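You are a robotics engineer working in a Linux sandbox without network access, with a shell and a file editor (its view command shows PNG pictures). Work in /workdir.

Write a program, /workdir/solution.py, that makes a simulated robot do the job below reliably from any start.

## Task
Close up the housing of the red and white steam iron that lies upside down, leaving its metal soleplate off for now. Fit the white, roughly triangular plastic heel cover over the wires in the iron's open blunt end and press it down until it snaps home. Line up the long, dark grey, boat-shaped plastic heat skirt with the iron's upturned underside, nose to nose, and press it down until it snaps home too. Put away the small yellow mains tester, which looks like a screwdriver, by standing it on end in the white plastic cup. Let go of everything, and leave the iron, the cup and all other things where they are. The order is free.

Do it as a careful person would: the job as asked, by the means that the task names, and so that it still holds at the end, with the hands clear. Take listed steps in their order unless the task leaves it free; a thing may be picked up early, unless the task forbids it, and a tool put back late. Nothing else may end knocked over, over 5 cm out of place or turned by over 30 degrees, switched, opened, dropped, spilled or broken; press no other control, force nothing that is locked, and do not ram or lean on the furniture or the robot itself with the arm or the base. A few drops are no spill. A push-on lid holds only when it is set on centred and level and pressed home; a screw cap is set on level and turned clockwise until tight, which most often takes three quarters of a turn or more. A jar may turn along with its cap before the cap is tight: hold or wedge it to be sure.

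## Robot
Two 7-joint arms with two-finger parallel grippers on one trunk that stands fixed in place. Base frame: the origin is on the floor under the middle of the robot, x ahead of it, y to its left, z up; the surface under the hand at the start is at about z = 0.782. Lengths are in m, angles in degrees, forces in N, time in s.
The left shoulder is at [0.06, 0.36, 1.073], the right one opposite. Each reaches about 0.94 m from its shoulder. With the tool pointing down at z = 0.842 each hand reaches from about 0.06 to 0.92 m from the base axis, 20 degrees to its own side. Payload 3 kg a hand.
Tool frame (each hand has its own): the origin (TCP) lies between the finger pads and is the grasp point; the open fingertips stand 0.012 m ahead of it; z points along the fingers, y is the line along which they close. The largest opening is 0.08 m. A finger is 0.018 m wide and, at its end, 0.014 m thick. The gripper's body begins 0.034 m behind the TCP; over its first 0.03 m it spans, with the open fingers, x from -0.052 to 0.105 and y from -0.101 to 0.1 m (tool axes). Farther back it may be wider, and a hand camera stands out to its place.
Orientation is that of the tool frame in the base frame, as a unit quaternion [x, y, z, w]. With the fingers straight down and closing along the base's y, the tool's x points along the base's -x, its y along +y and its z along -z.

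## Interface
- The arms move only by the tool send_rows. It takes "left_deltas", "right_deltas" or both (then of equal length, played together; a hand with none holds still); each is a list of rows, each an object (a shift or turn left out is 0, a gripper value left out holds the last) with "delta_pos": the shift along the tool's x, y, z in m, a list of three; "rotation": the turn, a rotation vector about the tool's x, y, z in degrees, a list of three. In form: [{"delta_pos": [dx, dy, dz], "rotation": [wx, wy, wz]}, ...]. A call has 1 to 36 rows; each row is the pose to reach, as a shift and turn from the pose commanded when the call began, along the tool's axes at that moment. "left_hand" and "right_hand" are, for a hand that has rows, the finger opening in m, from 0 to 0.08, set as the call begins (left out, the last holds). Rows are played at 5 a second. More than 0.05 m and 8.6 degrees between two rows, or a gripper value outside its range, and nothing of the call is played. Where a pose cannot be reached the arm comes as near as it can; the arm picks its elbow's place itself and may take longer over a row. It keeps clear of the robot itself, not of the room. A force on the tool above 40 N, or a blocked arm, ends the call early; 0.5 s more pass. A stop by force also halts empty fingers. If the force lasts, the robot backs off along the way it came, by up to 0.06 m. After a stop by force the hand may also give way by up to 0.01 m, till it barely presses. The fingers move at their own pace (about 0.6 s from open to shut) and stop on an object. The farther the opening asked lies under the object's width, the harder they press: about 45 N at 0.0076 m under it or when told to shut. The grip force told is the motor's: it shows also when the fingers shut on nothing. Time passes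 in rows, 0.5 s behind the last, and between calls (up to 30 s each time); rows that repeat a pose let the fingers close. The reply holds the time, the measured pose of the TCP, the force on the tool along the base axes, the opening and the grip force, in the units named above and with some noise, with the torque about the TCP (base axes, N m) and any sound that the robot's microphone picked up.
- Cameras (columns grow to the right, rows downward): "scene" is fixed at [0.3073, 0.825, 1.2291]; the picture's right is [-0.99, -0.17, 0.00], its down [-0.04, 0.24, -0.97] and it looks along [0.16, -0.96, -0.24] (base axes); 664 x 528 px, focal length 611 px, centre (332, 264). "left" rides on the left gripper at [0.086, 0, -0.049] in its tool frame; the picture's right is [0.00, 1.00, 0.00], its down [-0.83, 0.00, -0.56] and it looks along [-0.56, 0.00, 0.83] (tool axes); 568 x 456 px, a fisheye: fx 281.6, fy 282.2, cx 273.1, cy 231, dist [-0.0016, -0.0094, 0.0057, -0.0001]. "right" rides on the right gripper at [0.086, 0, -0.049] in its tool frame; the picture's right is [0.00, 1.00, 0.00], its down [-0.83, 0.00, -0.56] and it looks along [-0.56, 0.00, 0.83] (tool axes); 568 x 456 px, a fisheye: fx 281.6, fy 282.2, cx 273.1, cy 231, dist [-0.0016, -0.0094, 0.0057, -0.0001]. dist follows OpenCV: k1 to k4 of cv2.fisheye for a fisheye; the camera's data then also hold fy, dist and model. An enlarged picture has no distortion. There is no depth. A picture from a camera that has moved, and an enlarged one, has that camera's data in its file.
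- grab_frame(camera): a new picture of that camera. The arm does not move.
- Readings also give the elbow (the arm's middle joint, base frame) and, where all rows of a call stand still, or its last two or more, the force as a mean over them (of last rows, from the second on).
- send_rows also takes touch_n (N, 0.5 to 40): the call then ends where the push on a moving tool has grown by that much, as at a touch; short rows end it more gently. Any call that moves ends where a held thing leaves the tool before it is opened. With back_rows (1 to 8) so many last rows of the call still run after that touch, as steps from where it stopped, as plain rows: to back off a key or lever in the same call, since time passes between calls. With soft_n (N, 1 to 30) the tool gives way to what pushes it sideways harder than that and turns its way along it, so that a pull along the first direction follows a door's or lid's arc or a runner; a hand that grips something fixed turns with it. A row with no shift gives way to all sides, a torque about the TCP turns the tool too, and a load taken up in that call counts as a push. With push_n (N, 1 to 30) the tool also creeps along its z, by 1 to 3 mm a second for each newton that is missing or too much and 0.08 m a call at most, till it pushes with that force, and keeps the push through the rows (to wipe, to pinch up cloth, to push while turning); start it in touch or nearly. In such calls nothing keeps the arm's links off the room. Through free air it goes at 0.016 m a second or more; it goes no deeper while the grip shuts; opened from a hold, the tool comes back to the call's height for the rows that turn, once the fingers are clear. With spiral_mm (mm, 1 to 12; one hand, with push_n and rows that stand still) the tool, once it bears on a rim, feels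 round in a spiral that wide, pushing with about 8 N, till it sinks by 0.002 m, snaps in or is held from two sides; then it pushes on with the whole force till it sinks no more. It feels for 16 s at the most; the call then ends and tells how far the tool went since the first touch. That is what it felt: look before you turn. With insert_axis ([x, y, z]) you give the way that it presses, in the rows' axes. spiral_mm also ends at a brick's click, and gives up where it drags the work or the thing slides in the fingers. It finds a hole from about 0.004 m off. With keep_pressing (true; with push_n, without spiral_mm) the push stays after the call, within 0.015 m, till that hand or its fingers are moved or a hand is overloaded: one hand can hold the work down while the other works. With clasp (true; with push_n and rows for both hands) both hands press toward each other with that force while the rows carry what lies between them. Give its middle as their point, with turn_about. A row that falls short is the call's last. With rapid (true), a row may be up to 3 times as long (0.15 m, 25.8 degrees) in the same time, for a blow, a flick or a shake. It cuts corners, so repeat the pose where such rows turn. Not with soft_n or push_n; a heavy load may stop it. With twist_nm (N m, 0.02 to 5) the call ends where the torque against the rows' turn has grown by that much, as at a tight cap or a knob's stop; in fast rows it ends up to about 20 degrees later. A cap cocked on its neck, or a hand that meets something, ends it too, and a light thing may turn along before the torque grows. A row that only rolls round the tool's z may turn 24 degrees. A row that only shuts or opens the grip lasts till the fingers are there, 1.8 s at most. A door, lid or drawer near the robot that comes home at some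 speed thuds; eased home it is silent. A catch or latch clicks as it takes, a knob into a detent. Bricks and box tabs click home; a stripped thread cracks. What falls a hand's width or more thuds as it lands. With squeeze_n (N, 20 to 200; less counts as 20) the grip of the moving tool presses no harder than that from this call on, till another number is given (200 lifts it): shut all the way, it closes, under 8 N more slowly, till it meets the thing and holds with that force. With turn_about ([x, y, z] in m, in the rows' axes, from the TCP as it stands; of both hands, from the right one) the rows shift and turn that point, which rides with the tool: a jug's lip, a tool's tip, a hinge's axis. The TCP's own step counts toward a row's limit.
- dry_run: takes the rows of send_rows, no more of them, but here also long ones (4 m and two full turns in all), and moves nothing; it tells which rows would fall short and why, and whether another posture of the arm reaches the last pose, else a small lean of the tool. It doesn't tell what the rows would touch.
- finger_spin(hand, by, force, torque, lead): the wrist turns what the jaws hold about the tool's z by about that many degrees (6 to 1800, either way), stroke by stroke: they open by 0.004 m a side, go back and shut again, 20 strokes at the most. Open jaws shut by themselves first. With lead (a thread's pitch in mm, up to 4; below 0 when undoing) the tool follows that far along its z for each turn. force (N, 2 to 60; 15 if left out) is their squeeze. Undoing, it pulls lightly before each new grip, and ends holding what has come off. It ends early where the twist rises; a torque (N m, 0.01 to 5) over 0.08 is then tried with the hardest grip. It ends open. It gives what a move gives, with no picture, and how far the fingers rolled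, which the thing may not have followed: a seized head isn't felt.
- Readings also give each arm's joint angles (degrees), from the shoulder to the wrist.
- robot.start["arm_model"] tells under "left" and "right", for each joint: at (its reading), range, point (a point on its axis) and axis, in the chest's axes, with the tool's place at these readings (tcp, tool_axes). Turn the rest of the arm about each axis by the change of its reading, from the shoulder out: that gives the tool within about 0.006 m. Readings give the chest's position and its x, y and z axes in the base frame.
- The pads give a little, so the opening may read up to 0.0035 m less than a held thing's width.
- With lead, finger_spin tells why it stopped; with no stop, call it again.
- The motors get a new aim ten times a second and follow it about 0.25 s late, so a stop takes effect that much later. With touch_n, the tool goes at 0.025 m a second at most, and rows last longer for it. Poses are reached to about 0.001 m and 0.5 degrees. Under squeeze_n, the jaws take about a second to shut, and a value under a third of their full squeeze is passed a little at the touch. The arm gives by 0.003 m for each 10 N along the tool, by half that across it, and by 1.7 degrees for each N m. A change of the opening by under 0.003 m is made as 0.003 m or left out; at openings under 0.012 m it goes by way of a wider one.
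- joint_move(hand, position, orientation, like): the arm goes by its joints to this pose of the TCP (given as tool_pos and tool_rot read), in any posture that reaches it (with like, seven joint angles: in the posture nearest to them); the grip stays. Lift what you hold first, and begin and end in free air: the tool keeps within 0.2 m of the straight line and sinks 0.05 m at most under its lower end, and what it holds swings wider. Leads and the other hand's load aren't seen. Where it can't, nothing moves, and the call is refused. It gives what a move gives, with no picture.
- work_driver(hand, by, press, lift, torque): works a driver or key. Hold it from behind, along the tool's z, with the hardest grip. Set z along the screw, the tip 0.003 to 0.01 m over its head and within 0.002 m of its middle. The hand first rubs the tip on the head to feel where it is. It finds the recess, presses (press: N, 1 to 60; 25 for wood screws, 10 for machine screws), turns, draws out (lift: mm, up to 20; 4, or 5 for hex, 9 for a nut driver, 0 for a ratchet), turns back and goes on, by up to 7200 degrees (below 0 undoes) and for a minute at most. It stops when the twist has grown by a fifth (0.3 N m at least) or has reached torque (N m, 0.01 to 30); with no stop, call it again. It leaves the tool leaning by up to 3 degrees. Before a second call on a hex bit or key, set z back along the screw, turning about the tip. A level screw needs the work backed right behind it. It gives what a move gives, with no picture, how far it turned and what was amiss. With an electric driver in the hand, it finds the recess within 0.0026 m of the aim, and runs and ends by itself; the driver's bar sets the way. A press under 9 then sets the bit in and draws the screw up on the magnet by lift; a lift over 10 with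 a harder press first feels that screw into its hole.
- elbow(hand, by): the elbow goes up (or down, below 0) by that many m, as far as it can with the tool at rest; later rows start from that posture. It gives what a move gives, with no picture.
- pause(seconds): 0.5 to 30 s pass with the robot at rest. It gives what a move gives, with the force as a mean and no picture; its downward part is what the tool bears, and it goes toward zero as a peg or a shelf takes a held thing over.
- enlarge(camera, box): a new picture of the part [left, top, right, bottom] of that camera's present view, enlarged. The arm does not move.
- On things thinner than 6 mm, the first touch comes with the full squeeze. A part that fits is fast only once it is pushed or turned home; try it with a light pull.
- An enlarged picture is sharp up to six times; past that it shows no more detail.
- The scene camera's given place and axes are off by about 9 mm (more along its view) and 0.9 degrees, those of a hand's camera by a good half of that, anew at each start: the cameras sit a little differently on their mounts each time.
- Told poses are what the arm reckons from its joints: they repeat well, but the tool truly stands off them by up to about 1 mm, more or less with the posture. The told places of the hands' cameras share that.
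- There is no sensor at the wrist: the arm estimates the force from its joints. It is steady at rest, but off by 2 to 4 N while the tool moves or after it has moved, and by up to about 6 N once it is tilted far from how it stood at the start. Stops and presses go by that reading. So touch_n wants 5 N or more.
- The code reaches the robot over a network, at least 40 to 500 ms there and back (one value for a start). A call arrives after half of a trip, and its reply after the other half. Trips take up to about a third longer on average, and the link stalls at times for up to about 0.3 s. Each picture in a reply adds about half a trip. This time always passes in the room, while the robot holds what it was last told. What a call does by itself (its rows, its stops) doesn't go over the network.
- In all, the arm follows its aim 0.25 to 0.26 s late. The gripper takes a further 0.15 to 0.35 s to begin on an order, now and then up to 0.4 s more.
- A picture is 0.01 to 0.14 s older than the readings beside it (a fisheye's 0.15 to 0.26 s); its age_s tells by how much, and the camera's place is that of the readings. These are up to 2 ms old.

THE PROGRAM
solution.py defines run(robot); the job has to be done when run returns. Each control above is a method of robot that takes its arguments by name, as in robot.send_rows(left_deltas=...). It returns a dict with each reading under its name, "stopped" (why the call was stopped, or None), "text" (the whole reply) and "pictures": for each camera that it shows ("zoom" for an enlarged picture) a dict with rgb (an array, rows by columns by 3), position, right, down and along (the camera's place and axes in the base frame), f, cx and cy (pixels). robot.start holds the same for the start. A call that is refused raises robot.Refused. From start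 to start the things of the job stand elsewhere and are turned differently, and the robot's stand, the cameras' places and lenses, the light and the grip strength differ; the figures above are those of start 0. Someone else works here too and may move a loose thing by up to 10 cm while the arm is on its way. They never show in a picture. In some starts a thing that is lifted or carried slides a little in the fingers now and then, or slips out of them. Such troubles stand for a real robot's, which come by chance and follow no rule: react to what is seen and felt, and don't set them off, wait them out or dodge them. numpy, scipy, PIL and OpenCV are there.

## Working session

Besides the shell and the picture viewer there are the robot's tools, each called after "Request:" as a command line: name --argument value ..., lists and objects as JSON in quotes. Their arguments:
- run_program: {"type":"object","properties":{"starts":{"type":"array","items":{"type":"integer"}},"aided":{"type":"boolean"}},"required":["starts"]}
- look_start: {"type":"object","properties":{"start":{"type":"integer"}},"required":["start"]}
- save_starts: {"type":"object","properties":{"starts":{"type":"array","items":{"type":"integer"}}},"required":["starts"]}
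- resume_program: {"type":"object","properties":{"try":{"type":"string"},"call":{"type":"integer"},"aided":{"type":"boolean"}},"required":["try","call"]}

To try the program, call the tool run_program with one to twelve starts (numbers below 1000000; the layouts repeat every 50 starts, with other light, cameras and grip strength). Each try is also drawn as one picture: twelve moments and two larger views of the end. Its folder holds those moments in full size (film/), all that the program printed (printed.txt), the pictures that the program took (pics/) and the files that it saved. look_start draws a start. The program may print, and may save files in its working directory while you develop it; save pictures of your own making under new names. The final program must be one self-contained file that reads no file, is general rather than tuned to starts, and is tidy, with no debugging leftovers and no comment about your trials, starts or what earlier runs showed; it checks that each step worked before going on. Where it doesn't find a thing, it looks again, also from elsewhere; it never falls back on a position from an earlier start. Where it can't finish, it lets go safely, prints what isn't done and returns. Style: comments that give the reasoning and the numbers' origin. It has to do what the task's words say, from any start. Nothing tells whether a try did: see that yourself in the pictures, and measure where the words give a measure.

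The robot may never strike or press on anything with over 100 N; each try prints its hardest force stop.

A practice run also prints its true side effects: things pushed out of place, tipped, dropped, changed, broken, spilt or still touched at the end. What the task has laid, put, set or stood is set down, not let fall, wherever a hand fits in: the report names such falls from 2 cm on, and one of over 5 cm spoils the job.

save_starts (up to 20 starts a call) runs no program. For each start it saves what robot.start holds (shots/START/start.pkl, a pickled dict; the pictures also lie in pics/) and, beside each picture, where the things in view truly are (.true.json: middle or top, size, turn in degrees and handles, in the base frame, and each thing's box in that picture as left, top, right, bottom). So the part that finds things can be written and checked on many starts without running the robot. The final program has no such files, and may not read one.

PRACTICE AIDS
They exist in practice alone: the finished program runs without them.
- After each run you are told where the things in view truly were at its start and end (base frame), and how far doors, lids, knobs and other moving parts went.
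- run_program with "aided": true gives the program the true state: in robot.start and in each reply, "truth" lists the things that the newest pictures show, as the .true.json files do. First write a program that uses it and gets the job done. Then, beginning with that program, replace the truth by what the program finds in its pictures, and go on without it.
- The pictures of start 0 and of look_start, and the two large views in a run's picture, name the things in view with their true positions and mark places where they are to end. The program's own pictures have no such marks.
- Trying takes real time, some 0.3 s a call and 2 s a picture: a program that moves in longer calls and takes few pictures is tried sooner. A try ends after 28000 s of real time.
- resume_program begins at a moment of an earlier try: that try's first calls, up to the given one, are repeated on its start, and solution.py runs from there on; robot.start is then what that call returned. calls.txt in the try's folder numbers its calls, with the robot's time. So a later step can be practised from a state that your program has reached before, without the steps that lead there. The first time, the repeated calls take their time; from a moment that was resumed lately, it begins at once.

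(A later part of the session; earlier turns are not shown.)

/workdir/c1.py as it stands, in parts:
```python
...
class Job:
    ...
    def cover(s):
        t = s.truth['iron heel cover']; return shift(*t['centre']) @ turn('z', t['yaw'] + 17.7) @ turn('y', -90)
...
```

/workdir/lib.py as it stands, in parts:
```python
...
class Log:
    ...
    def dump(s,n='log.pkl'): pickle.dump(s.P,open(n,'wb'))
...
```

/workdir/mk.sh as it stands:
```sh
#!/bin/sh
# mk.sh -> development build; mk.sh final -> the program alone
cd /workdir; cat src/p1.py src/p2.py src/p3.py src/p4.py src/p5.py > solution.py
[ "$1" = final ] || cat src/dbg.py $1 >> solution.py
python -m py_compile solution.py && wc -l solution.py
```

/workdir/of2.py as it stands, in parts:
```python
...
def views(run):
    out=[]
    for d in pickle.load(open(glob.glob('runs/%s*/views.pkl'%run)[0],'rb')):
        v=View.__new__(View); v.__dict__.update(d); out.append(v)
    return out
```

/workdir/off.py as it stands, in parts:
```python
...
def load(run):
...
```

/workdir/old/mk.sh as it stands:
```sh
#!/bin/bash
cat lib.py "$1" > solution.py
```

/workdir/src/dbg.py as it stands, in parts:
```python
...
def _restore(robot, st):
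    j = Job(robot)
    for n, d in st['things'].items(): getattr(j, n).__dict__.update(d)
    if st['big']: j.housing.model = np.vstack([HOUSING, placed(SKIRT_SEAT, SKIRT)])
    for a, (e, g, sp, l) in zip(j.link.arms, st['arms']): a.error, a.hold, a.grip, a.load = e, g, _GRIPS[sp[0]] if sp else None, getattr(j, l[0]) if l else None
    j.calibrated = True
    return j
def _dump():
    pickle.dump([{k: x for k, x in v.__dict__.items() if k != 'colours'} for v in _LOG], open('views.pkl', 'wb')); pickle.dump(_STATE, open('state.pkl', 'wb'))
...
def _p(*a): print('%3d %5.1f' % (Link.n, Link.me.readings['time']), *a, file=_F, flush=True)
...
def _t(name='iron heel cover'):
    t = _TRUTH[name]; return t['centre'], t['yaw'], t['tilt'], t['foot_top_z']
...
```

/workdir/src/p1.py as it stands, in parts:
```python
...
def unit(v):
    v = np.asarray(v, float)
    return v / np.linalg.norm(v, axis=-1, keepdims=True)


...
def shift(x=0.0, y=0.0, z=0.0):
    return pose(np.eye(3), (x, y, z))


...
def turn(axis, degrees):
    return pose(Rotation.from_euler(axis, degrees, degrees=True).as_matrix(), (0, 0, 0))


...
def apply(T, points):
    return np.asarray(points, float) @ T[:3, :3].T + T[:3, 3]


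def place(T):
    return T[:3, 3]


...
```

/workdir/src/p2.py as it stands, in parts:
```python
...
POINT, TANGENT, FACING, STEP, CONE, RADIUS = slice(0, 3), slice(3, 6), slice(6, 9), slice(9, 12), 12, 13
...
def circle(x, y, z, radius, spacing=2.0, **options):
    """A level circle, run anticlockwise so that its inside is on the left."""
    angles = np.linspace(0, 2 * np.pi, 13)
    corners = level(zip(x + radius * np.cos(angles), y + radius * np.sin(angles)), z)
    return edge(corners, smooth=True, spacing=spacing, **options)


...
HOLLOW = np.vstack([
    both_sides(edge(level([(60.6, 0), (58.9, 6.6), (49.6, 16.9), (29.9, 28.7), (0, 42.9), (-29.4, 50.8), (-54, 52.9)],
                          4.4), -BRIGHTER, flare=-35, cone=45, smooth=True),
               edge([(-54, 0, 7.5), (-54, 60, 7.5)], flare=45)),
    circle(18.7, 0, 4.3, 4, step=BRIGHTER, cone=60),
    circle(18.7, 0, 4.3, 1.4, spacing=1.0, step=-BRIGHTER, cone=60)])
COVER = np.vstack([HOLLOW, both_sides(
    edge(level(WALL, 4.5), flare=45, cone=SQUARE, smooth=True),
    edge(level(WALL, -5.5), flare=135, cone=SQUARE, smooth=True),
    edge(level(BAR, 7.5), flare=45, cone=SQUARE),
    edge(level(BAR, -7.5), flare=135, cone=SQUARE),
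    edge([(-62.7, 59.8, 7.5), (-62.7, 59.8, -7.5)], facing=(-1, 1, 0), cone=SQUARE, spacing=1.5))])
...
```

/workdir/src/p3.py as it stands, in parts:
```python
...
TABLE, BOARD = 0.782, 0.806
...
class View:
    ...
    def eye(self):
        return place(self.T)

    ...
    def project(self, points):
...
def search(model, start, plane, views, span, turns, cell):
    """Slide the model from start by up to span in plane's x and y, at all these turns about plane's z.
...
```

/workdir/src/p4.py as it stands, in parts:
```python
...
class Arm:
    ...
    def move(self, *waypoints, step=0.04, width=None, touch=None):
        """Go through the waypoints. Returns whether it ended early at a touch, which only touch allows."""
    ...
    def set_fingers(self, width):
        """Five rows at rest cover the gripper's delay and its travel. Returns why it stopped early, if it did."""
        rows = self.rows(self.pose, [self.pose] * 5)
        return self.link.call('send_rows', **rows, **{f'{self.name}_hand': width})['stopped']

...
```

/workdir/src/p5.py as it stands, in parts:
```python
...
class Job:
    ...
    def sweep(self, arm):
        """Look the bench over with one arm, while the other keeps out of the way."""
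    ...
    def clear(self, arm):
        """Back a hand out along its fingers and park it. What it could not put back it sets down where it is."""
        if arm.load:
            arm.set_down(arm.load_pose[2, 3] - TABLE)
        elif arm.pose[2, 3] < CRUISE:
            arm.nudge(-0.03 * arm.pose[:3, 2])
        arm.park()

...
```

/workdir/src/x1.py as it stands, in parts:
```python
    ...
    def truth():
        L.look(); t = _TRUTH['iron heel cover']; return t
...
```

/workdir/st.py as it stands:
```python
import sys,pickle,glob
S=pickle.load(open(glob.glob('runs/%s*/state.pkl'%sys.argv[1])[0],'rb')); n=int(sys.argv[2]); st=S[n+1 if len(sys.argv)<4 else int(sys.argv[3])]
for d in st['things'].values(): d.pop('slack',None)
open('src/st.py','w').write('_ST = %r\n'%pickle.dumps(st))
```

Request:
run_program --starts '[4,7,18,45,10,22]' --aided true

```text
start 4: the program ran to its end; ended at 307 s after 127 calls; force stops 0; side effects: none; picture: runs/053_start4/film.png
truly, at the start (base frame, m): steam iron housing middle [0.951, -0.066, 0.867], turned 66.0 degrees; yellow mains tester middle [0.536, -0.13, 0.788], turned -90.0 degrees; plastic cup middle [0.347, -0.049, 0.83], turned 26.0 degrees; iron heel cover middle [0.591, 0.099, 0.789], turned -56.0 degrees; iron soleplate middle [0.763, -0.135, 0.815], turned 147.0 degrees; black rag middle [0.726, -0.425, 0.799], its own corners [[0.712, -0.26, 0.785], [0.636, -0.575, 0.785], [0.756, -0.574, 0.785], [0.829, -0.282, 0.809]], 56% lying open; red steam seal middle [0.783, 0.062, 0.809], turned -90.0 degrees; bit case lid middle [0.829, 0.1, 0.819], turned to -0.0 degrees (shut 0.0, open 165.0); large fibre router front antenna middle [0.864, 0.371, 0.838], turned to 4.4 degrees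 (shut 4.0, open 95.0); screwdriver bit case middle [0.826, 0.108, 0.81], turned -63.0 degrees; iron heat skirt middle [0.932, -0.034, 0.941], turned 57.0 degrees
truly, at the end (base frame, m): steam iron housing middle [0.951, -0.065, 0.867], turned 65.0 degrees; yellow mains tester middle [0.341, -0.046, 0.843], turned 107.0 degrees; plastic cup middle [0.347, -0.049, 0.83], turned 26.0 degrees; black rag middle [0.726, -0.425, 0.799], its own corners [[0.712, -0.26, 0.785], [0.636, -0.575, 0.785], [0.756, -0.574, 0.785], [0.829, -0.282, 0.809]], 56% lying open; fan motor shaft middle [0.839, -0.644, 0.913], turned to -0.0 degrees (shut 0.0, open 360.0); large fibre router front antenna middle [0.864, 0.371, 0.838], turned to 4.4 degrees (shut 4.0, open 95.0); small screw middle [0.826, -0.327, 0.809], turned -140.0 degrees
truly, parts that move: bit case lid turns from 0 (shut) to 165 (open) degrees: -0 at the start, -0 to -0 on the way, -0 at the end; large fibre router front antenna turns from 4 (shut) to 95 (open) degrees: 4.4 at the start, 4.4 to 4.4 on the way, 4.4 at the end; fan motor shaft turns from 0 (shut) to 360 (open) degrees: -0 at the start, -0 to -0 on the way, -0 at the end; skirt's neutral contact slides from 0 (shut) to 2 (open) mm: -0 at the start, -0 to -0 on the way, -0 at the end; skirt's live contact slides from 0 (shut) to 2 (open) mm: -0 at the start, -0 to -0 on the way, -0 at the end; brass terminal screw turns from 0 (shut) to 1080 (open) degrees: 360 at the start, 360 to 360 on the way, 360 at the end; steel terminal screw turns from 0 (shut) to 1080 (open) degrees: 0 at the start, 0 to 0 on the way, 0 at the end; large fibre router back antenna turns from 18 (shut) to 95 (open) degrees: 17.7 at the start, 17.7 to 17.7 on the way, 17.7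 at the end
The mains tester is in place.
The heat skirt is in place.
The heel cover is in place.

start 7: the program ran to its end; ended at 347 s after 160 calls; force stops 0; side effects: none; picture: runs/053_start7/film.png
truly, at the start (base frame, m): steam iron housing middle [0.951, -0.066, 0.867], turned 66.0 degrees; yellow mains tester middle [0.536, -0.13, 0.788], turned -90.0 degrees; plastic cup middle [0.392, -0.096, 0.83], turned 134.0 degrees; iron heel cover middle [0.591, 0.099, 0.789], turned -56.0 degrees; red steam seal middle [0.783, 0.062, 0.809], turned -90.0 degrees; bit case lid middle [0.829, 0.1, 0.819], turned to -0.0 degrees (shut 0.0, open 165.0); screwdriver bit case middle [0.826, 0.108, 0.81], turned -63.0 degrees; iron heat skirt middle [0.932, -0.034, 0.941], turned 57.0 degrees; large fibre router front antenna middle [0.864, 0.371, 0.838], turned to 4.4 degrees (shut 4.0, open 95.0); large fibre router middle [0.935, 0.296, 0.831], turned -40.0 degrees; iron soleplate middle [0.763, -0.135, 0.815], turned 147.0 degrees
truly, at the end (base frame, m): steam iron housing middle [0.952, -0.065, 0.867], turned 66.0 degrees; yellow mains tester middle [0.387, -0.092, 0.843], turned 82.0 degrees; plastic cup middle [0.392, -0.096, 0.83], turned 134.0 degrees; black rag middle [0.726, -0.425, 0.799], its own corners [[0.712, -0.26, 0.785], [0.636, -0.575, 0.785], [0.756, -0.574, 0.785], [0.829, -0.282, 0.809]], 56% lying open; fan motor shaft middle [0.839, -0.644, 0.913], turned to -0.0 degrees (shut 0.0, open 360.0); large fibre router front antenna middle [0.864, 0.371, 0.838], turned to 4.4 degrees (shut 4.0, open 95.0); small screw middle [0.826, -0.327, 0.809], turned -140.0 degrees
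truly, parts that move: bit case lid turns from 0 (shut) to 165 (open) degrees: -0 at the start, -0 to -0 on the way, -0 at the end; large fibre router front antenna turns from 4 (shut) to 95 (open) degrees: 4.4 at the start, 4.4 to 4.4 on the way, 4.4 at the end; fan motor shaft turns from 0 (shut) to 360 (open) degrees: -0 at the start, -0 to -0 on the way, -0 at the end; skirt's neutral contact slides from 0 (shut) to 2 (open) mm: -0 at the start, -0 to -0 on the way, -0 at the end; skirt's live contact slides from 0 (shut) to 2 (open) mm: -0 at the start, -0 to -0 on the way, -0 at the end; brass terminal screw turns from 0 (shut) to 1080 (open) degrees: 360 at the start, 360 to 360 on the way, 360 at the end; steel terminal screw turns from 0 (shut) to 1080 (open) degrees: 0 at the start, 0 to 0 on the way, 0 at the end; large fibre router back antenna turns from 18 (shut) to 95 (open) degrees: 17.7 at the start, 17.7 to 17.7 on the way, 17.7 at the end
Setback: the mains tester slipped out of the right hand.
The mains tester is in place.
The heat skirt is in place.
Setback: the heel cover slipped out of the left hand.
The heel cover is in place.

start 18: the program ran to its end; ended at 306 s after 146 calls; force stops 0; side effects: none; picture: runs/053_start18/film.png
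truly, at the start (base frame, m): steam iron housing middle [0.901, -0.116, 0.867], turned 66.0 degrees; yellow mains tester middle [0.486, -0.18, 0.788], turned -90.0 degrees; plastic cup middle [0.325, -0.035, 0.83], turned 12.0 degrees; iron heel cover middle [0.541, 0.049, 0.789], turned -56.0 degrees; bit case lid middle [0.779, 0.05, 0.819], turned to -0.0 degrees (shut 0.0, open 165.0); red steam seal middle [0.733, 0.012, 0.809], turned -90.0 degrees; screwdriver bit case middle [0.776, 0.058, 0.81], turned -63.0 degrees; large fibre router front antenna middle [0.814, 0.321, 0.838], turned to 4.4 degrees (shut 4.0, open 95.0); large fibre router middle [0.885, 0.246, 0.831], turned -40.0 degrees; black rag middle [0.676, -0.475, 0.799], its own corners [[0.662, -0.31, 0.785], [0.586, -0.625, 0.785], [0.706, -0.624, 0.785], [0.779, -0.332, 0.809]], 56% lying open; iron soleplate middle [0.713, -0.185, 0.815], turned 147.0 degrees
truly, at the end (base frame, m): steam iron housing middle [0.902, -0.115, 0.867], turned 65.0 degrees; yellow mains tester middle [0.328, -0.055, 0.848], turned 61.0 degrees; plastic cup middle [0.325, -0.035, 0.83], turned 12.0 degrees; black rag middle [0.676, -0.475, 0.799], its own corners [[0.662, -0.31, 0.785], [0.586, -0.625, 0.785], [0.706, -0.624, 0.785], [0.779, -0.332, 0.809]], 56% lying open; small screw middle [0.776, -0.377, 0.809], turned -140.0 degrees; large fibre router front antenna middle [0.814, 0.321, 0.838], turned to 4.4 degrees (shut 4.0, open 95.0); steel spring clip middle [0.793, -0.46, 0.808], turned -148.0 degrees; iron heel cover middle [0.835, -0.245, 0.869], turned 65.0 degrees; white fan capacitor middle [0.809, -0.504, 0.818], turned -36.0 degrees; steel terminal screw middle [0.767, -0.243, 0.823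], turned to 0.0 degrees (shut 0.0, open 1080.0); fan motor shaft middle [0.789, -0.694, 0.913], turned to -0.0 degrees (shut 0.0, open 360.0); pliers handle middle [0.822, -0.414, 0.812], turned to 0.0 degrees (shut 0.0, open 32.0); red pliers middle [0.837, -0.426, 0.813], turned 38.0 degrees; iron soleplate middle [0.713, -0.185, 0.815], turned 147.0 degrees; skirt's neutral contact middle [0.848, -0.168, 0.933], slid to -0.0 (shut 0.0, open 0.002)
truly, parts that move: bit case lid turns from 0 (shut) to 165 (open) degrees: -0 at the start, -0 to -0 on the way, -0 at the end; large fibre router front antenna turns from 4 (shut) to 95 (open) degrees: 4.4 at the start, 4.4 to 4.4 on the way, 4.4 at the end; fan motor shaft turns from 0 (shut) to 360 (open) degrees: -0 at the start, -0 to -0 on the way, -0 at the end; pliers handle turns from 0 (shut) to 32 (open) degrees: 0 at the start, 0 to 0 on the way, 0 at the end; large fibre router back antenna turns from 18 (shut) to 95 (open) degrees: 17.7 at the start, 17.7 to 17.7 on the way, 17.7 at the end; skirt's neutral contact slides from 0 (shut) to 2 (open) mm: -0 at the start, -0 to -0 on the way, -0 at the end; skirt's live contact slides from 0 (shut) to 2 (open) mm: -0 at the start, -0 to -0 on the way, -0 at the end; brass terminal screw turns from 0 (shut) to 1080 (open) degrees: 360 at the start, 360 to 360 on the way, 360 at the end
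The mains tester is in place.
Setback: the heat skirt has slid in the fingers.
The heat skirt is in place.
The heel cover is in place.

start 45: the program ran to its end; ended at 322 s after 154 calls; force stops 0; side effects: none; picture: runs/053_start45/film.png
truly, at the start (base frame, m): steam iron housing middle [0.951, -0.116, 0.867], turned 66.0 degrees; yellow mains tester middle [0.536, -0.18, 0.788], turned -90.0 degrees; plastic cup middle [0.328, -0.147, 0.83], turned -23.0 degrees; iron heel cover middle [0.591, 0.049, 0.789], turned -56.0 degrees; black rag middle [0.726, -0.475, 0.799], its own corners [[0.712, -0.31, 0.785], [0.636, -0.625, 0.785], [0.756, -0.624, 0.785], [0.829, -0.332, 0.809]], 56% lying open
truly, at the end (base frame, m): steam iron housing middle [0.951, -0.116, 0.867], turned 66.0 degrees; yellow mains tester middle [0.323, -0.143, 0.843], turned 78.0 degrees; plastic cup middle [0.328, -0.147, 0.83], turned -23.0 degrees; black rag middle [0.726, -0.475, 0.799], its own corners [[0.712, -0.31, 0.785], [0.636, -0.625, 0.785], [0.756, -0.624, 0.785], [0.829, -0.332, 0.809]], 56% lying open; small screw middle [0.826, -0.377, 0.809], turned -140.0 degrees
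truly, parts that move: bit case lid turns from 0 (shut) to 165 (open) degrees: -0 at the start, -0 to -0 on the way, -0 at the end; large fibre router front antenna turns from 4 (shut) to 95 (open) degrees: 4.4 at the start, 4.4 to 4.4 on the way, 4.4 at the end; large fibre router back antenna turns from 18 (shut) to 95 (open) degrees: 17.7 at the start, 17.7 to 17.7 on the way, 17.7 at the end; skirt's neutral contact slides from 0 (shut) to 2 (open) mm: -0 at the start, -0 to -0 on the way, -0 at the end; skirt's live contact slides from 0 (shut) to 2 (open) mm: -0 at the start, -0 to -0 on the way, -0 at the end; brass terminal screw turns from 0 (shut) to 1080 (open) degrees: 360 at the start, 360 to 360 on the way, 360 at the end; steel terminal screw turns from 0 (shut) to 1080 (open) degrees: 0 at the start, 0 to 0 on the way, 0 at the end; large fibre router power button slides from 0 (shut) to 2 (open) mm: -0 at the start, -0 to -0 on the way, -0 at the end
The mains tester is in place.
The heat skirt is in place.
Setback: the heel cover slipped out of the left hand.
The heel cover is in place.

start 10: the program ran to its end; ended at 290 s after 138 calls; force stops 0; side effects: none; picture: runs/053_start10/film.png
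truly, at the start (base frame, m): steam iron housing middle [0.901, -0.066, 0.867], turned 66.0 degrees; yellow mains tester middle [0.486, -0.13, 0.788], turned -90.0 degrees; plastic cup middle [0.381, -0.041, 0.83], turned -59.0 degrees; iron soleplate middle [0.713, -0.135, 0.815], turned 147.0 degrees; bit case lid middle [0.779, 0.1, 0.819], turned to -0.0 degrees (shut 0.0, open 165.0); large fibre router front antenna middle [0.814, 0.371, 0.838], turned to 4.4 degrees (shut 4.0, open 95.0); screwdriver bit case middle [0.776, 0.108, 0.81], turned -63.0 degrees; black rag middle [0.676, -0.425, 0.799], its own corners [[0.662, -0.26, 0.785], [0.586, -0.575, 0.785], [0.706, -0.574, 0.785], [0.779, -0.282, 0.809]], 56% lying open; red steam seal middle [0.733, 0.062, 0.809], turned -90.0 degrees; iron heel cover middle [0.541, 0.099, 0.789], turned -56.0 degrees; iron heat skirt middle [0.882, -0.034, 0.941], turned 57.0 degrees; large fibre router middle [0.885, 0.296, 0.831], turned -40.0 degrees; long red screwdriver middle [0.783, -0.239, 0.816], turned -87.0 degrees; pliers handle middle [0.822, -0.365, 0.812], turned to 0.0 degrees (shut 0.0, open 32.0); steel spring clip middle [0.793, -0.41, 0.808], turned -148.0 degrees; red pliers middle [0.837, -0.377, 0.813], turned 38.0 degrees
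truly, at the end (base frame, m): steam iron housing middle [0.901, -0.065, 0.867], turned 65.0 degrees; yellow mains tester middle [0.377, -0.037, 0.843], turned 73.0 degrees; plastic cup middle [0.381, -0.041, 0.83], turned -59.0 degrees; black rag middle [0.676, -0.425, 0.799], its own corners [[0.662, -0.26, 0.785], [0.586, -0.575, 0.785], [0.706, -0.574, 0.785], [0.779, -0.282, 0.809]], 56% lying open; fan motor shaft middle [0.789, -0.644, 0.913], turned to -0.0 degrees (shut 0.0, open 360.0); large fibre router front antenna middle [0.814, 0.371, 0.838], turned to 4.4 degrees (shut 4.0, open 95.0); white fan capacitor middle [0.809, -0.455, 0.818], turned -36.0 degrees; steel spring clip middle [0.793, -0.41, 0.808], turned -148.0 degrees; small screw middle [0.776, -0.327, 0.809], turned -140.0 degrees; pliers handle middle [0.822, -0.365, 0.812], turned to 0.0 degrees (shut 0.0, open 32.0); red pliers middle [0.837, -0.377, 0.813], turned 38.0 degrees; iron heel cover middle [0.833, -0.195, 0.869], turned 65.0 degrees; small screw middle [0.838, -0.464, 0.809], turned -170.0 degrees
truly, parts that move: bit case lid turns from 0 (shut) to 165 (open) degrees: -0 at the start, -0 to -0 on the way, -0 at the end; large fibre router front antenna turns from 4 (shut) to 95 (open) degrees: 4.4 at the start, 4.4 to 4.4 on the way, 4.4 at the end; pliers handle turns from 0 (shut) to 32 (open) degrees: 0 at the start, 0 to 0 on the way, 0 at the end; fan motor shaft turns from 0 (shut) to 360 (open) degrees: -0 at the start, -0 to -0 on the way, -0 at the end; large fibre router back antenna turns from 18 (shut) to 95 (open) degrees: 17.7 at the start, 17.7 to 17.7 on the way, 17.7 at the end; skirt's neutral contact slides from 0 (shut) to 2 (open) mm: -0 at the start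, -0 to -0 on the way, -0 at the end; skirt's live contact slides from 0 (shut) to 2 (open) mm: -0 at the start, -0 to -0 on the way, -0 at the end; brass terminal screw turns from 0 (shut) to 1080 (open) degrees: 360 at the start, 360 to 360 on the way, 360 at the end
The mains tester is in place.
The heat skirt is in place.
The heel cover is in place.

start 22: the program ran to its end; ended at 374 s after 160 calls; force stops 0; side effects: none; picture: runs/053_start22/film.png
truly, at the start (base frame, m): steam iron housing middle [0.901, -0.016, 0.867], turned 66.0 degrees; yellow mains tester middle [0.486, -0.08, 0.788], turned -90.0 degrees; plastic cup middle [0.329, -0.033, 0.83], turned -36.0 degrees; iron heel cover middle [0.541, 0.149, 0.789], turned -56.0 degrees; black rag middle [0.676, -0.375, 0.799], its own corners [[0.662, -0.21, 0.785], [0.586, -0.525, 0.785], [0.706, -0.524, 0.785], [0.779, -0.232, 0.809]], 56% lying open; red steam seal middle [0.733, 0.112, 0.809], turned -90.0 degrees; bit case lid middle [0.779, 0.15, 0.819], turned to -0.0 degrees (shut 0.0, open 165.0); screwdriver bit case middle [0.776, 0.158, 0.81], turned -63.0 degrees; small screw middle [0.776, -0.277, 0.809], turned -140.0 degrees; steel terminal screw middle [0.767, -0.143, 0.823], turned to 0.0 degrees (shut 0.0, open 1080.0); steel spring clip middle [0.793, -0.36, 0.808], turned -148.0 degrees; iron soleplate middle [0.713, -0.085, 0.815], turned 147.0 degrees; pliers handle middle [0.822, -0.314, 0.812], turned to 0.0 degrees (shut 0.0, open 32.0); white fan capacitor middle [0.809, -0.404, 0.818], turned -36.0 degrees; large fibre router front antenna middle [0.814, 0.421, 0.838], turned to 4.4 degrees (shut 4.0, open 95.0)
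truly, at the end (base frame, m): steam iron housing middle [0.901, -0.015, 0.867], turned 65.0 degrees; yellow mains tester middle [0.323, -0.031, 0.843], turned -108.0 degrees; plastic cup middle [0.329, -0.033, 0.83], turned -36.0 degrees; black rag middle [0.676, -0.375, 0.799], its own corners [[0.662, -0.21, 0.785], [0.586, -0.525, 0.785], [0.706, -0.524, 0.785], [0.779, -0.232, 0.809]], 56% lying open; fan motor shaft middle [0.789, -0.594, 0.913], turned to -0.0 degrees (shut 0.0, open 360.0); large fibre router front antenna middle [0.814, 0.421, 0.838], turned to 4.4 degrees (shut 4.0, open 95.0); white fan capacitor middle [0.809, -0.404, 0.818], turned -36.0 degrees; steel spring clip middle [0.793, -0.36, 0.808], turned -148.0 degrees; small screw middle [0.776, -0.277, 0.809], turned -140.0 degrees; ceiling fan motor middle [0.789, -0.594, 0.823], turned -90.0 degrees; pliers handle middle [0.822, -0.314, 0.812], turned to 0.0 degrees (shut 0.0, open 32.0); small screw middle [0.838, -0.414, 0.809], turned -170.0 degrees
truly, parts that move: bit case lid turns from 0 (shut) to 165 (open) degrees: -0 at the start, -0 to -0 on the way, -0 at the end; steel terminal screw turns from 0 (shut) to 1080 (open) degrees: 0 at the start, 0 to 0 on the way, 0 at the end; pliers handle turns from 0 (shut) to 32 (open) degrees: 0 at the start, 0 to 0 on the way, 0 at the end; large fibre router front antenna turns from 4 (shut) to 95 (open) degrees: 4.4 at the start, 4.4 to 4.4 on the way, 4.4 at the end; fan motor shaft turns from 0 (shut) to 360 (open) degrees: -0 at the start, -0 to -0 on the way, -0 at the end; skirt's neutral contact slides from 0 (shut) to 2 (open) mm: -0 at the start, -0 to -0 on the way, -0 at the end; skirt's live contact slides from 0 (shut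) to 2 (open) mm: -0 at the start, -0 to -0 on the way, -0 at the end; brass terminal screw turns from 0 (shut) to 1080 (open) degrees: 360 at the start, 360 to 360 on the way, 360 at the end
Setback: the mains tester slipped out of the right hand.
The mains tester is in place.
The heat skirt is in place.
Setback: the heel cover slipped out of the left hand.
The heel cover is in place.
```

```bash
cd /workdir; for s in 4 7 18 45 10 22; do echo "== $s"; grep -E "heard|SETBACK|press_home|stopped" runs/053_start$s/trace.txt | cut -c1-170; done
```

```text
== 4
 40 117.4 touch stopped in row 9 (right hand): [0.3549, -0.0787, 0.9071] [-1.2, -3.6, 1.1] 14
 82 204.1 ! ['heard: snap']
 83 205.6 press_home True [3.3, -0.7, 4.0]
120 289.9 ! ['heard: snap']
121 291.5 press_home True [1.4, 0.7, 0.1]
== 7
 35  92.4 ! ['stopped in row 6 (right hand): the held thing left the tool; the commanded pose is now the measured one']
 35  92.4 SETBACK the mains tester slipped out of the right hand
 60 143.6 touch stopped in row 8 (right hand): [0.3994, -0.1273, 0.9078] [-1.3, 1.2, 1.5] 13
103 225.0 ! ['heard: snap']
104 226.6 press_home True [1.3, 3.3, 1.7]
116 255.4 ! ['stopped in row 8 (left hand): the held thing left the tool; the commanded pose is now the measured one']
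116 255.4 SETBACK the heel cover slipped out of the left hand
153 330.9 ! ['heard: snap']
154 332.2 press_home True [0.8, 1.5, 0.3]
== 18
 40 100.5 touch stopped in row 8 (right hand): [0.3321, -0.0636, 0.9063] [0.8, -2.3, -0.4] 13
 61 152.1 SETBACK the heat skirt has slid in the fingers
 62 155.1 touch stopped in row 3 (right hand): [0.847, -0.2034, 0.9627] [-1.6, -2.5, 2.1] 9
101 213.9 ! ['heard: snap']
102 215.2 press_home True [-2.2, -0.9, -1.1]
139 291.0 ! ['heard: snap']
140 292.3 press_home True [-2.2, -1.4, -0.2]
== 45
 40  98.9 touch stopped in row 9 (right hand): [0.3359, -0.1797, 0.906] [-1.8, 0.4, 1.6] 14
 82 173.8 ! ['heard: snap']
 83 175.0 press_home True [-0.6, -0.2, 2.0]
 95 205.6 ! ['stopped in row 25 (left hand): the held thing left the tool; the commanded pose is now the measured one']
 95 205.6 SETBACK the heel cover slipped out of the left hand
110 240.3 touch stopped in row 7 (left hand):  [0.6266, 0.2085, 0.8005] [0.8, -1.7, 2.2] 8
118 253.7 touch stopped in row 18 (left hand): [0.5824, 0.1494, 0.7971] [0.2, -0.4, 0.6] 19
147 306.7 ! ['heard: snap']
148 307.9 press_home True [-1.0, 0.2, 1.5]
== 10
 40 107.2 touch stopped in row 8 (right hand): [0.3869, -0.0733, 0.9053] [-0.1, -0.1, 4.1] 14
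 82 185.6 ! ['heard: snap']
 83 186.9 press_home True [1.9, 0.1, 3.2]
126 269.3 press_home False [1.7, -2.0, 6.8]
131 275.3 ! ['heard: snap']
132 276.5 press_home True [3.4, -1.3, 2.9]
== 22
 40 105.5 ! ['stopped in row 7 (right hand): the held thing left the tool; the commanded pose is now the measured one']
 40 105.5 SETBACK the mains tester slipped out of the right hand
 60 155.1 touch stopped in row 9 (right hand): [0.3365, -0.0614, 0.9049] [0.5, -3.8, 1.9] 14
102 241.6 ! ['heard: snap']
103 243.1 press_home True [0.8, 0.7, 0.8]
115 273.4 ! ['stopped in row 7 (left hand): the held thing left the tool; the commanded pose is now the measured one']
115 273.4 SETBACK the heel cover slipped out of the left hand
153 357.3 ! ['heard: snap']
154 358.8 press_home True [0.3, 0.5, 0.9]
```

View /workdir/runs/053_start7/film.png

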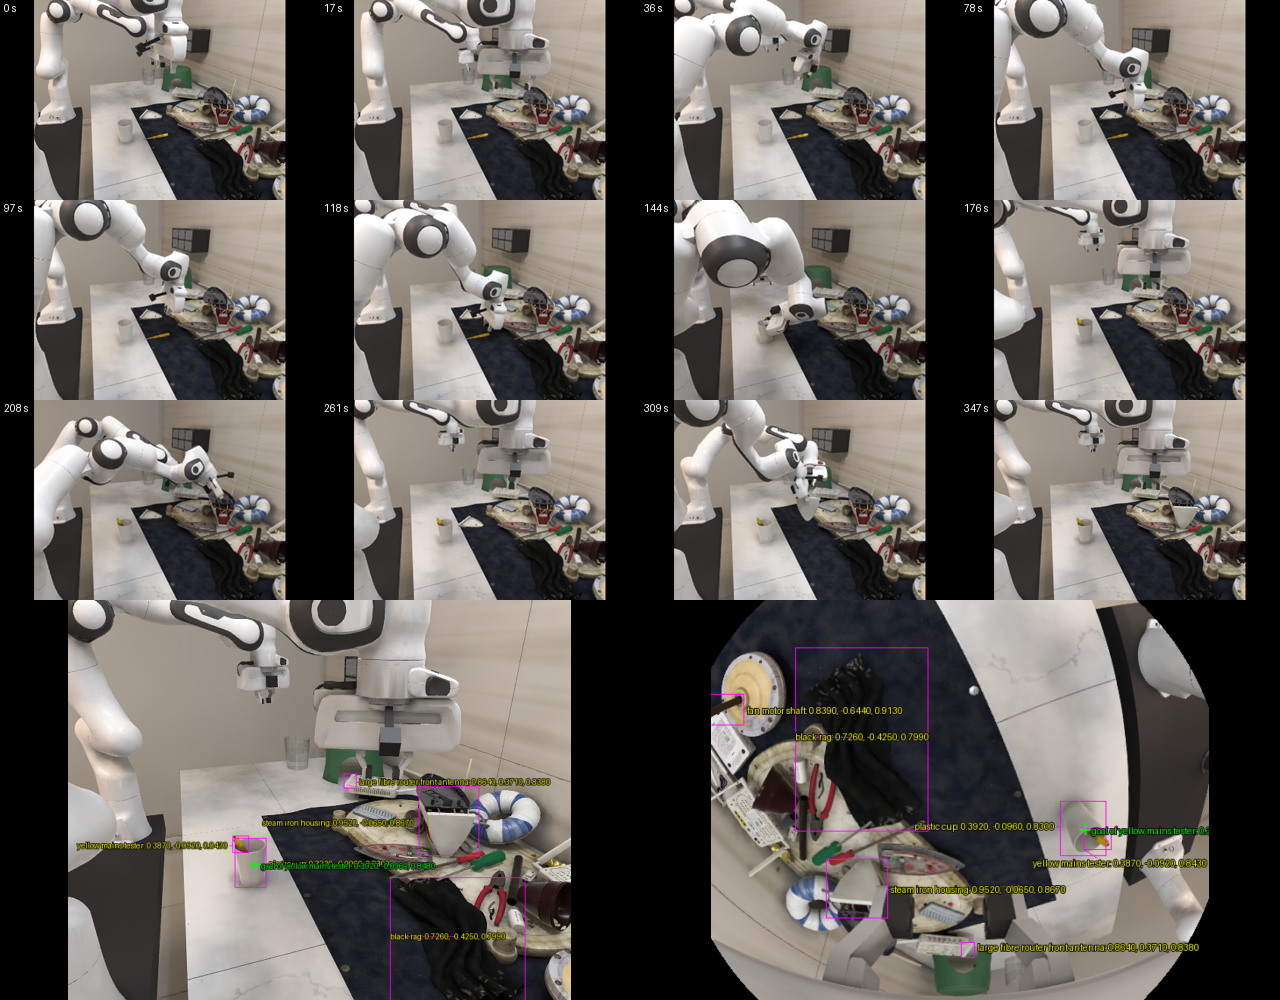

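```bash
cd /workdir && cat > /tmp/t1.py <<'E'
exec(open('of2.py').read())
import sys
for r in sys.argv[1:]:
    V=views(r); t=V[-1].truth
    a,c=t['yellow mains tester'],t['plastic cup']
    print(r,{k:a[k] for k in a if k not in('name','box','boxes')}, c['centre'])
E
python /tmp/t1.py 053_start4 053_start7 053_start18 053_start45 053_start10 053_start22 | cut -c1-420
```

```text
053_start4 {'centre': [0.341, -0.046, 0.843], 'size': [0.013, 0.013, 0.132], 'yaw': 107.0, 'tilt': 152, 'foot_top_z': [0.781, 0.905]} [0.347, -0.049, 0.83]
053_start7 {'centre': [0.387, -0.092, 0.843], 'size': [0.013, 0.013, 0.132], 'yaw': 82.0, 'tilt': 152, 'foot_top_z': [0.781, 0.905]} [0.392, -0.096, 0.83]
053_start18 {'centre': [0.328, -0.055, 0.848], 'size': [0.013, 0.013, 0.132], 'yaw': 61.0, 'tilt': 166, 'foot_top_z': [0.783, 0.914]} [0.325, -0.035, 0.83]
053_start45 {'centre': [0.323, -0.143, 0.843], 'size': [0.013, 0.013, 0.132], 'yaw': 78.0, 'tilt': 152, 'foot_top_z': [0.781, 0.905]} [0.328, -0.147, 0.83]
053_start10 {'centre': [0.377, -0.037, 0.843], 'size': [0.013, 0.013, 0.132], 'yaw': 73.0, 'tilt': 152, 'foot_top_z': [0.781, 0.905]} [0.381, -0.041, 0.83]
053_start22 {'centre': [0.323, -0.031, 0.843], 'size': [0.013, 0.013, 0.132], 'yaw': -108.0, 'tilt': 152, 'foot_top_z': [0.781, 0.904]} [0.329, -0.033, 0.83]
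```

```bash
cd /workdir && cat > /tmp/t2.py <<'E'
exec(open('of2.py').read())
import sys
FREE = np.array([0.02, 0.02, 0.02, 0.1, 0.1, 0.2])
OUT=COVER[len(HOLLOW):]
print(len(OUT))
def tumbles():
    for tilt,count in ((0,1),(20,6),(42,10),(65,12),(88,12)):
        for k in range(count):
            d=360*k/count
            R=turn('x',tilt)@turn('z',d)
            yield tilt,d,shift(z=-apply(R,OUT[:,POINT])[:,2].min())@R
for r in sys.argv[1:]:
    V=views(r)[-3:]; t=V[-1].truth['iron heel cover']; mid=V[0].middle
    print(r,t['centre'],t['tilt'],t['foot_top_z'],mid.round(3),[v.eye.round(2) for v in V])
    t0=time.time(); res=[]
    for tilt,d,R in tumbles():
        S=shift(mid[0],mid[1],BOARD+0.005)@R
        g=search(OUT,S,shift(*place(S)),V[1:2],0.2,range(0,360,6),0.005)
        for k,T in enumerate(g):
            # distance of the truth from the ray through the guess
            ray=unit(place(T)-V[1].eye); e=np.linalg.norm(np.cross(np.array(t['centre'])-V[1].eye,ray))
            res.append((tilt,d,k,e,T))
    print('time',time.time()-t0, 'hits',[(a,int(b),k,int(e*1000)) for a,b,k,e,T in res if e<0.012])
    pickle.dump(res,open('/tmp/res_%s.pkl'%r,'wb'))
E
(python /tmp/t2.py 047 048 049 > /tmp/a.txt 2>&1 &) ; python /tmp/t2.py 050 051 052; sleep 5; cat /tmp/a.txt
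```

```text
292
050 [0.628, -0.241, 0.808] 73 [0.777, 0.838] [ 0.76 -0.19  0.92] [array([ 0.65, -0.4 ,  1.11]), array([ 0.53, -0.2 ,  1.11]), array([ 0.61, -0.02,  1.11])]
time 151.53018069267273 hits [(0, 0, 0, 1), (20, 0, 0, 2), (20, 60, 0, 5), (20, 120, 0, 5), (20, 180, 0, 7), (42, 324, 2, 10), (65, 240, 0, 9), (65, 300, 0, 11)]
051 [0.458, -0.131, 0.789] 90 [0.782, 0.797] [ 0.56 -0.12  0.93] [array([ 0.44, -0.32,  1.11]), array([ 0.32, -0.12,  1.11]), array([0.41, 0.06, 1.11])]
time 131.8498101234436 hits [(42, 324, 2, 8)]
052 [0.833, -0.196, 0.87] 0 [0.807, 0.933] [ 0.83 -0.2   0.88] [array([ 0.68, -0.4 ,  1.11]), array([ 0.6 , -0.2 ,  1.11]), array([ 0.67, -0.02,  1.11])]
time 160.76145696640015 hits []
292
047 [0.888, -0.238, 0.837] 95 [0.81, 0.865] [ 0.83 -0.2   0.88] [array([ 0.68, -0.41,  1.11]), array([ 0.6 , -0.21,  1.11]), array([ 0.67, -0.03,  1.11])]
time 153.394038438797 hits [(88, 90, 1, 10)]
048 [0.788, -0.235, 0.832] 90 [0.823, 0.842] [ 0.83 -0.21  0.9 ] [array([ 0.68, -0.41,  1.11]), array([ 0.6 , -0.21,  1.11]), array([ 0.67, -0.03,  1.11])]
time 122.91724371910095 hits [(0, 0, 0, 4), (20, 0, 0, 2), (20, 60, 0, 7), (20, 300, 2, 3), (65, 240, 2, 10)]
049 [0.802, -0.191, 0.86] 55 [0.776, 0.944] [ 0.82 -0.22  0.91] [array([ 0.68, -0.42,  1.11]), array([ 0.59, -0.22,  1.11]), array([ 0.67, -0.04,  1.11])]
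time 167.0844647884369 hits []
```

```bash
cd /workdir && cat > /tmp/m2.py <<'E'
exec(open('of2.py').read())
import sys
rows=[]
for r in sys.argv[1:]:
    V=views(r)[-3:]; t=V[-1].truth['iron heel cover']; row=[]
    for v in V:
        im=v.rgb.copy(); p=v.project(np.array(t['centre'])); cv2.circle(im,tuple(p.astype(int).tolist()),3,(255,0,255),-1); row.append(im)
    rows.append(np.hstack(row))
cv2.imwrite('/tmp/m.png',np.vstack(rows)[...,::-1])
E
python /tmp/m2.py 047 049 051
```

```text
(no output)
```

View /tmp/m.png

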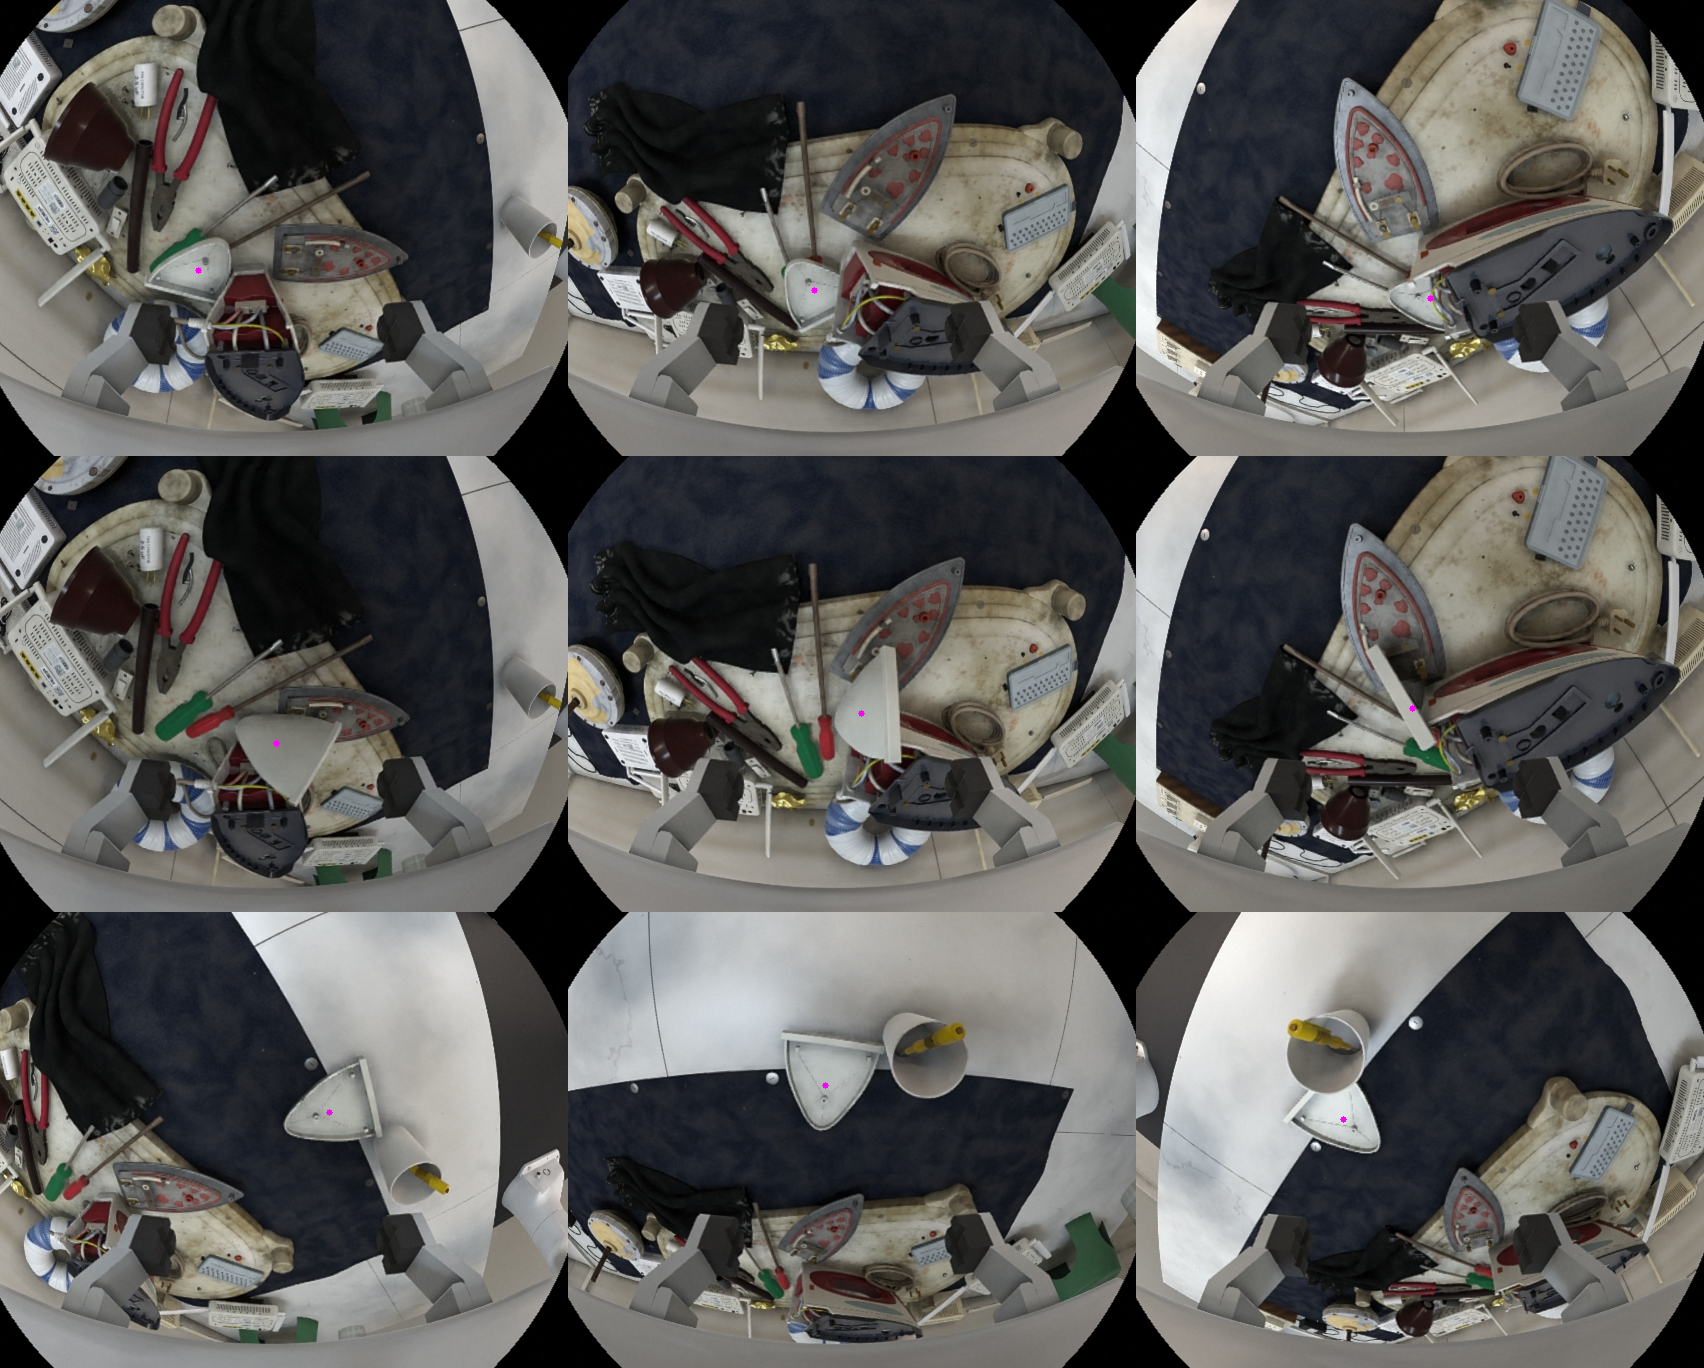

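```bash
cd /workdir && grep -E " spot heel" runs/053_start{7,45,22}/trace.txt | cut -c1-150; cat > src/x4.py <<'E'
def run(robot):
  try:
    j = _restore(robot, pickle.loads(_ST)); left, right = j.left, j.right
    j.cover.pose = right.load_pose; right.load = None
    right.set_fingers(0.03); right.move(*[right.pose] * 5)
    j.clear(right); right.set_fingers(0.08); j.sweep(right)
    _p('end', place(j.cover.pose), _t() if 'iron heel cover' in _TRUTH else None)
    for v in _LOG: v.middle = place(j.cover.pose)
  except Setback: pass
  finally: _dump()
E
python st.py 040_start13 7 7; ./mk.sh "src/st.py src/x4.py"; cat runs/040_start13/calls.txt | sed -n 105,122p | cut -c1-100; python - <<'E'
import pickle
S=pickle.load(open('runs/040_start13/state.pkl','rb')); print(sorted(S)); print([ (d['n'],d['tag']) for d in pickle.load(open('runs/040_start13/views.pkl','rb'))])
print([ (d['n'],d['tag']) for d in pickle.load(open('runs/037_start13/views.pkl','rb'))][:14])
E
```

```text
runs/053_start7/trace.txt:108 237.7 spot heel cover True [590.  100.1 791.7 -37.8   1. ] [0.61, 0.65]
runs/053_start7/trace.txt:120 264.9 spot heel cover True [563.6   5.6 791.7 -47.5   1. ] [0.88, 0.89, 0.77]
runs/053_start45/trace.txt: 87 185.8 spot heel cover True [592.5  48.9 792.8 -37.9   1. ] [0.68, 0.65]
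runs/053_start45/trace.txt: 99 217.4 spot heel cover True [535.  -22.9 791.2  84.    1. ] [0.75, 0.71, 0.74]
runs/053_start22/trace.txt:107 254.8 spot heel cover True [541.  148.  790.6 -38.    1. ] [0.64, 0.72]
runs/053_start22/trace.txt:119 283.2 spot heel cover True [541.8  94.  790.4 -45.3   1. ] [0.92, 0.99, 0.88]
1328 solution.py
105 243.8 s enlarge
106 244.1 s grab_frame
107 244.4 s grab_frame
108 246.4 s send_rows
109 253.9 s send_rows
110 254.1 s grab_frame
111 254.4 s enlarge
112 258.8 s send_rows
113 260.7 s send_rows
114 262.2 s send_rows
115 263.9 s send_rows
116 265.4 s send_rows
117 266.9 s send_rows
118 269.0 s send_rows
119 271.1 s send_rows
120 272.8 s send_rows
121 273.0 s grab_frame
122 273.3 s grab_frame
[1, 2, 3, 4, 5, 6, 7, 8, 9, 10, 11, 12, 13, 14, 15, 16, 17]
[(1, '_resume'), (2, '_resume'), (5, 'run'), (6, 'run'), (16, 'run'), (17, 'run')]
[(3, 'sweep'), (5, 'sweep'), (7, 'sweep'), (9, 'sweep'), (11, 'sweep'), (13, 'sweep'), (16, 'sweep'), (18, 'sweep'), (20, 'sweep'), (22, 'sweep'), (24, 'sweep'), (26, 'sweep'), (30, 'approach'), (32, 'approach')]
```

Request:
resume_program --try "040_start13" --call 117 --aided true

```text
start 13: the program ran to its end; ended at 303 s after 18 calls; force stops 0; side effects: none; picture: runs/054_start13/film.png
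truly, at the start (base frame, m): steam iron housing middle [0.901, -0.066, 0.867], turned 66.0 degrees; yellow mains tester middle [0.486, -0.13, 0.788], turned -90.0 degrees; plastic cup middle [0.393, -0.035, 0.83], turned 156.0 degrees; iron soleplate middle [0.713, -0.135, 0.815], turned 147.0 degrees; iron heel cover middle [0.541, 0.099, 0.789], turned -56.0 degrees; bit case lid middle [0.779, 0.1, 0.819], turned to -0.0 degrees (shut 0.0, open 165.0); red steam seal middle [0.733, 0.062, 0.809], turned -90.0 degrees; screwdriver bit case middle [0.776, 0.108, 0.81], turned -63.0 degrees; black rag middle [0.676, -0.425, 0.799], its own corners [[0.662, -0.26, 0.785], [0.586, -0.575, 0.785], [0.706, -0.574, 0.785], [0.779, -0.282, 0.809]], 56% lying open; large fibre router front antenna middle [0.814, 0.371, 0.838], turned to 4.4 degrees (shut 4.0, open 95.0); iron heat skirt middle [0.882, -0.034, 0.941], turned 57.0 degrees; large fibre router middle [0.885, 0.296, 0.831], turned -40.0 degrees; long red screwdriver middle [0.783, -0.239, 0.816], turned -87.0 degrees; pliers handle middle [0.822, -0.364, 0.812], turned to 0.0 degrees (shut 0.0, open 32.0); steel spring clip middle [0.793, -0.41, 0.808], turned -148.0 degrees
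truly, at the end (base frame, m): steam iron housing middle [0.901, -0.066, 0.867], turned 66.0 degrees; yellow mains tester middle [0.388, -0.032, 0.843], turned 82.0 degrees; plastic cup middle [0.393, -0.035, 0.83], turned 156.0 degrees; skirt's neutral contact middle [0.848, -0.12, 0.933], slid to -0.0 (shut 0.0, open 0.002); iron heat skirt middle [0.903, -0.046, 0.941], turned 66.0 degrees; skirt's live contact middle [0.884, -0.136, 0.933], slid to -0.0 (shut 0.0, open 0.002); braided iron cord middle [0.897, -0.044, 0.825]; brass terminal screw middle [0.789, -0.16, 0.823], turned to 360.0 degrees (shut 0.0, open 1080.0); size ten star driver bit middle [0.807, 0.059, 0.813], turned -63.0 degrees; small screw middle [0.744, 0.046, 0.809], turned 120.0 degrees; iron soleplate middle [0.713, -0.135, 0.815], turned 147.0 degrees; size eight star driver bit middle [0.797, 0.079, 0.813], turned -63.0 degrees; steel terminal screw middle [0.767, -0.193, 0.823], turned to 0.0 degrees (shut 0.0, open 1080.0); red steam seal middle [0.733, 0.062, 0.809], turned -90.0 degrees; size eight cross driver bit middle [0.809, 0.079, 0.813], turned -63.0 degrees; bit case lid middle [0.779, 0.1, 0.819], turned to -0.0 degrees (shut 0.0, open 165.0)
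truly, parts that move: bit case lid turns from 0 (shut) to 165 (open) degrees: -0 at the start, -0 to -0 on the way, -0 at the end; large fibre router front antenna turns from 4 (shut) to 95 (open) degrees: 4.4 at the start, 4.4 to 4.4 on the way, 4.4 at the end; pliers handle turns from 0 (shut) to 32 (open) degrees: 0 at the start, 0 to 0 on the way, 0 at the end; skirt's neutral contact slides from 0 (shut) to 2 (open) mm: -0 at the start, -0 to -0 on the way, -0 at the end; skirt's live contact slides from 0 (shut) to 2 (open) mm: -0 at the start, -0 to -0 on the way, -0 at the end; brass terminal screw turns from 0 (shut) to 1080 (open) degrees: 360 at the start, 360 to 360 on the way, 360 at the end; steel terminal screw turns from 0 (shut) to 1080 (open) degrees: 0 at the start, 0 to 0 on the way, 0 at the end; fan motor shaft turns from 0 (shut) to 360 (open) degrees: -0 at the start, -0 to -0 on the way, -0 at the end
```

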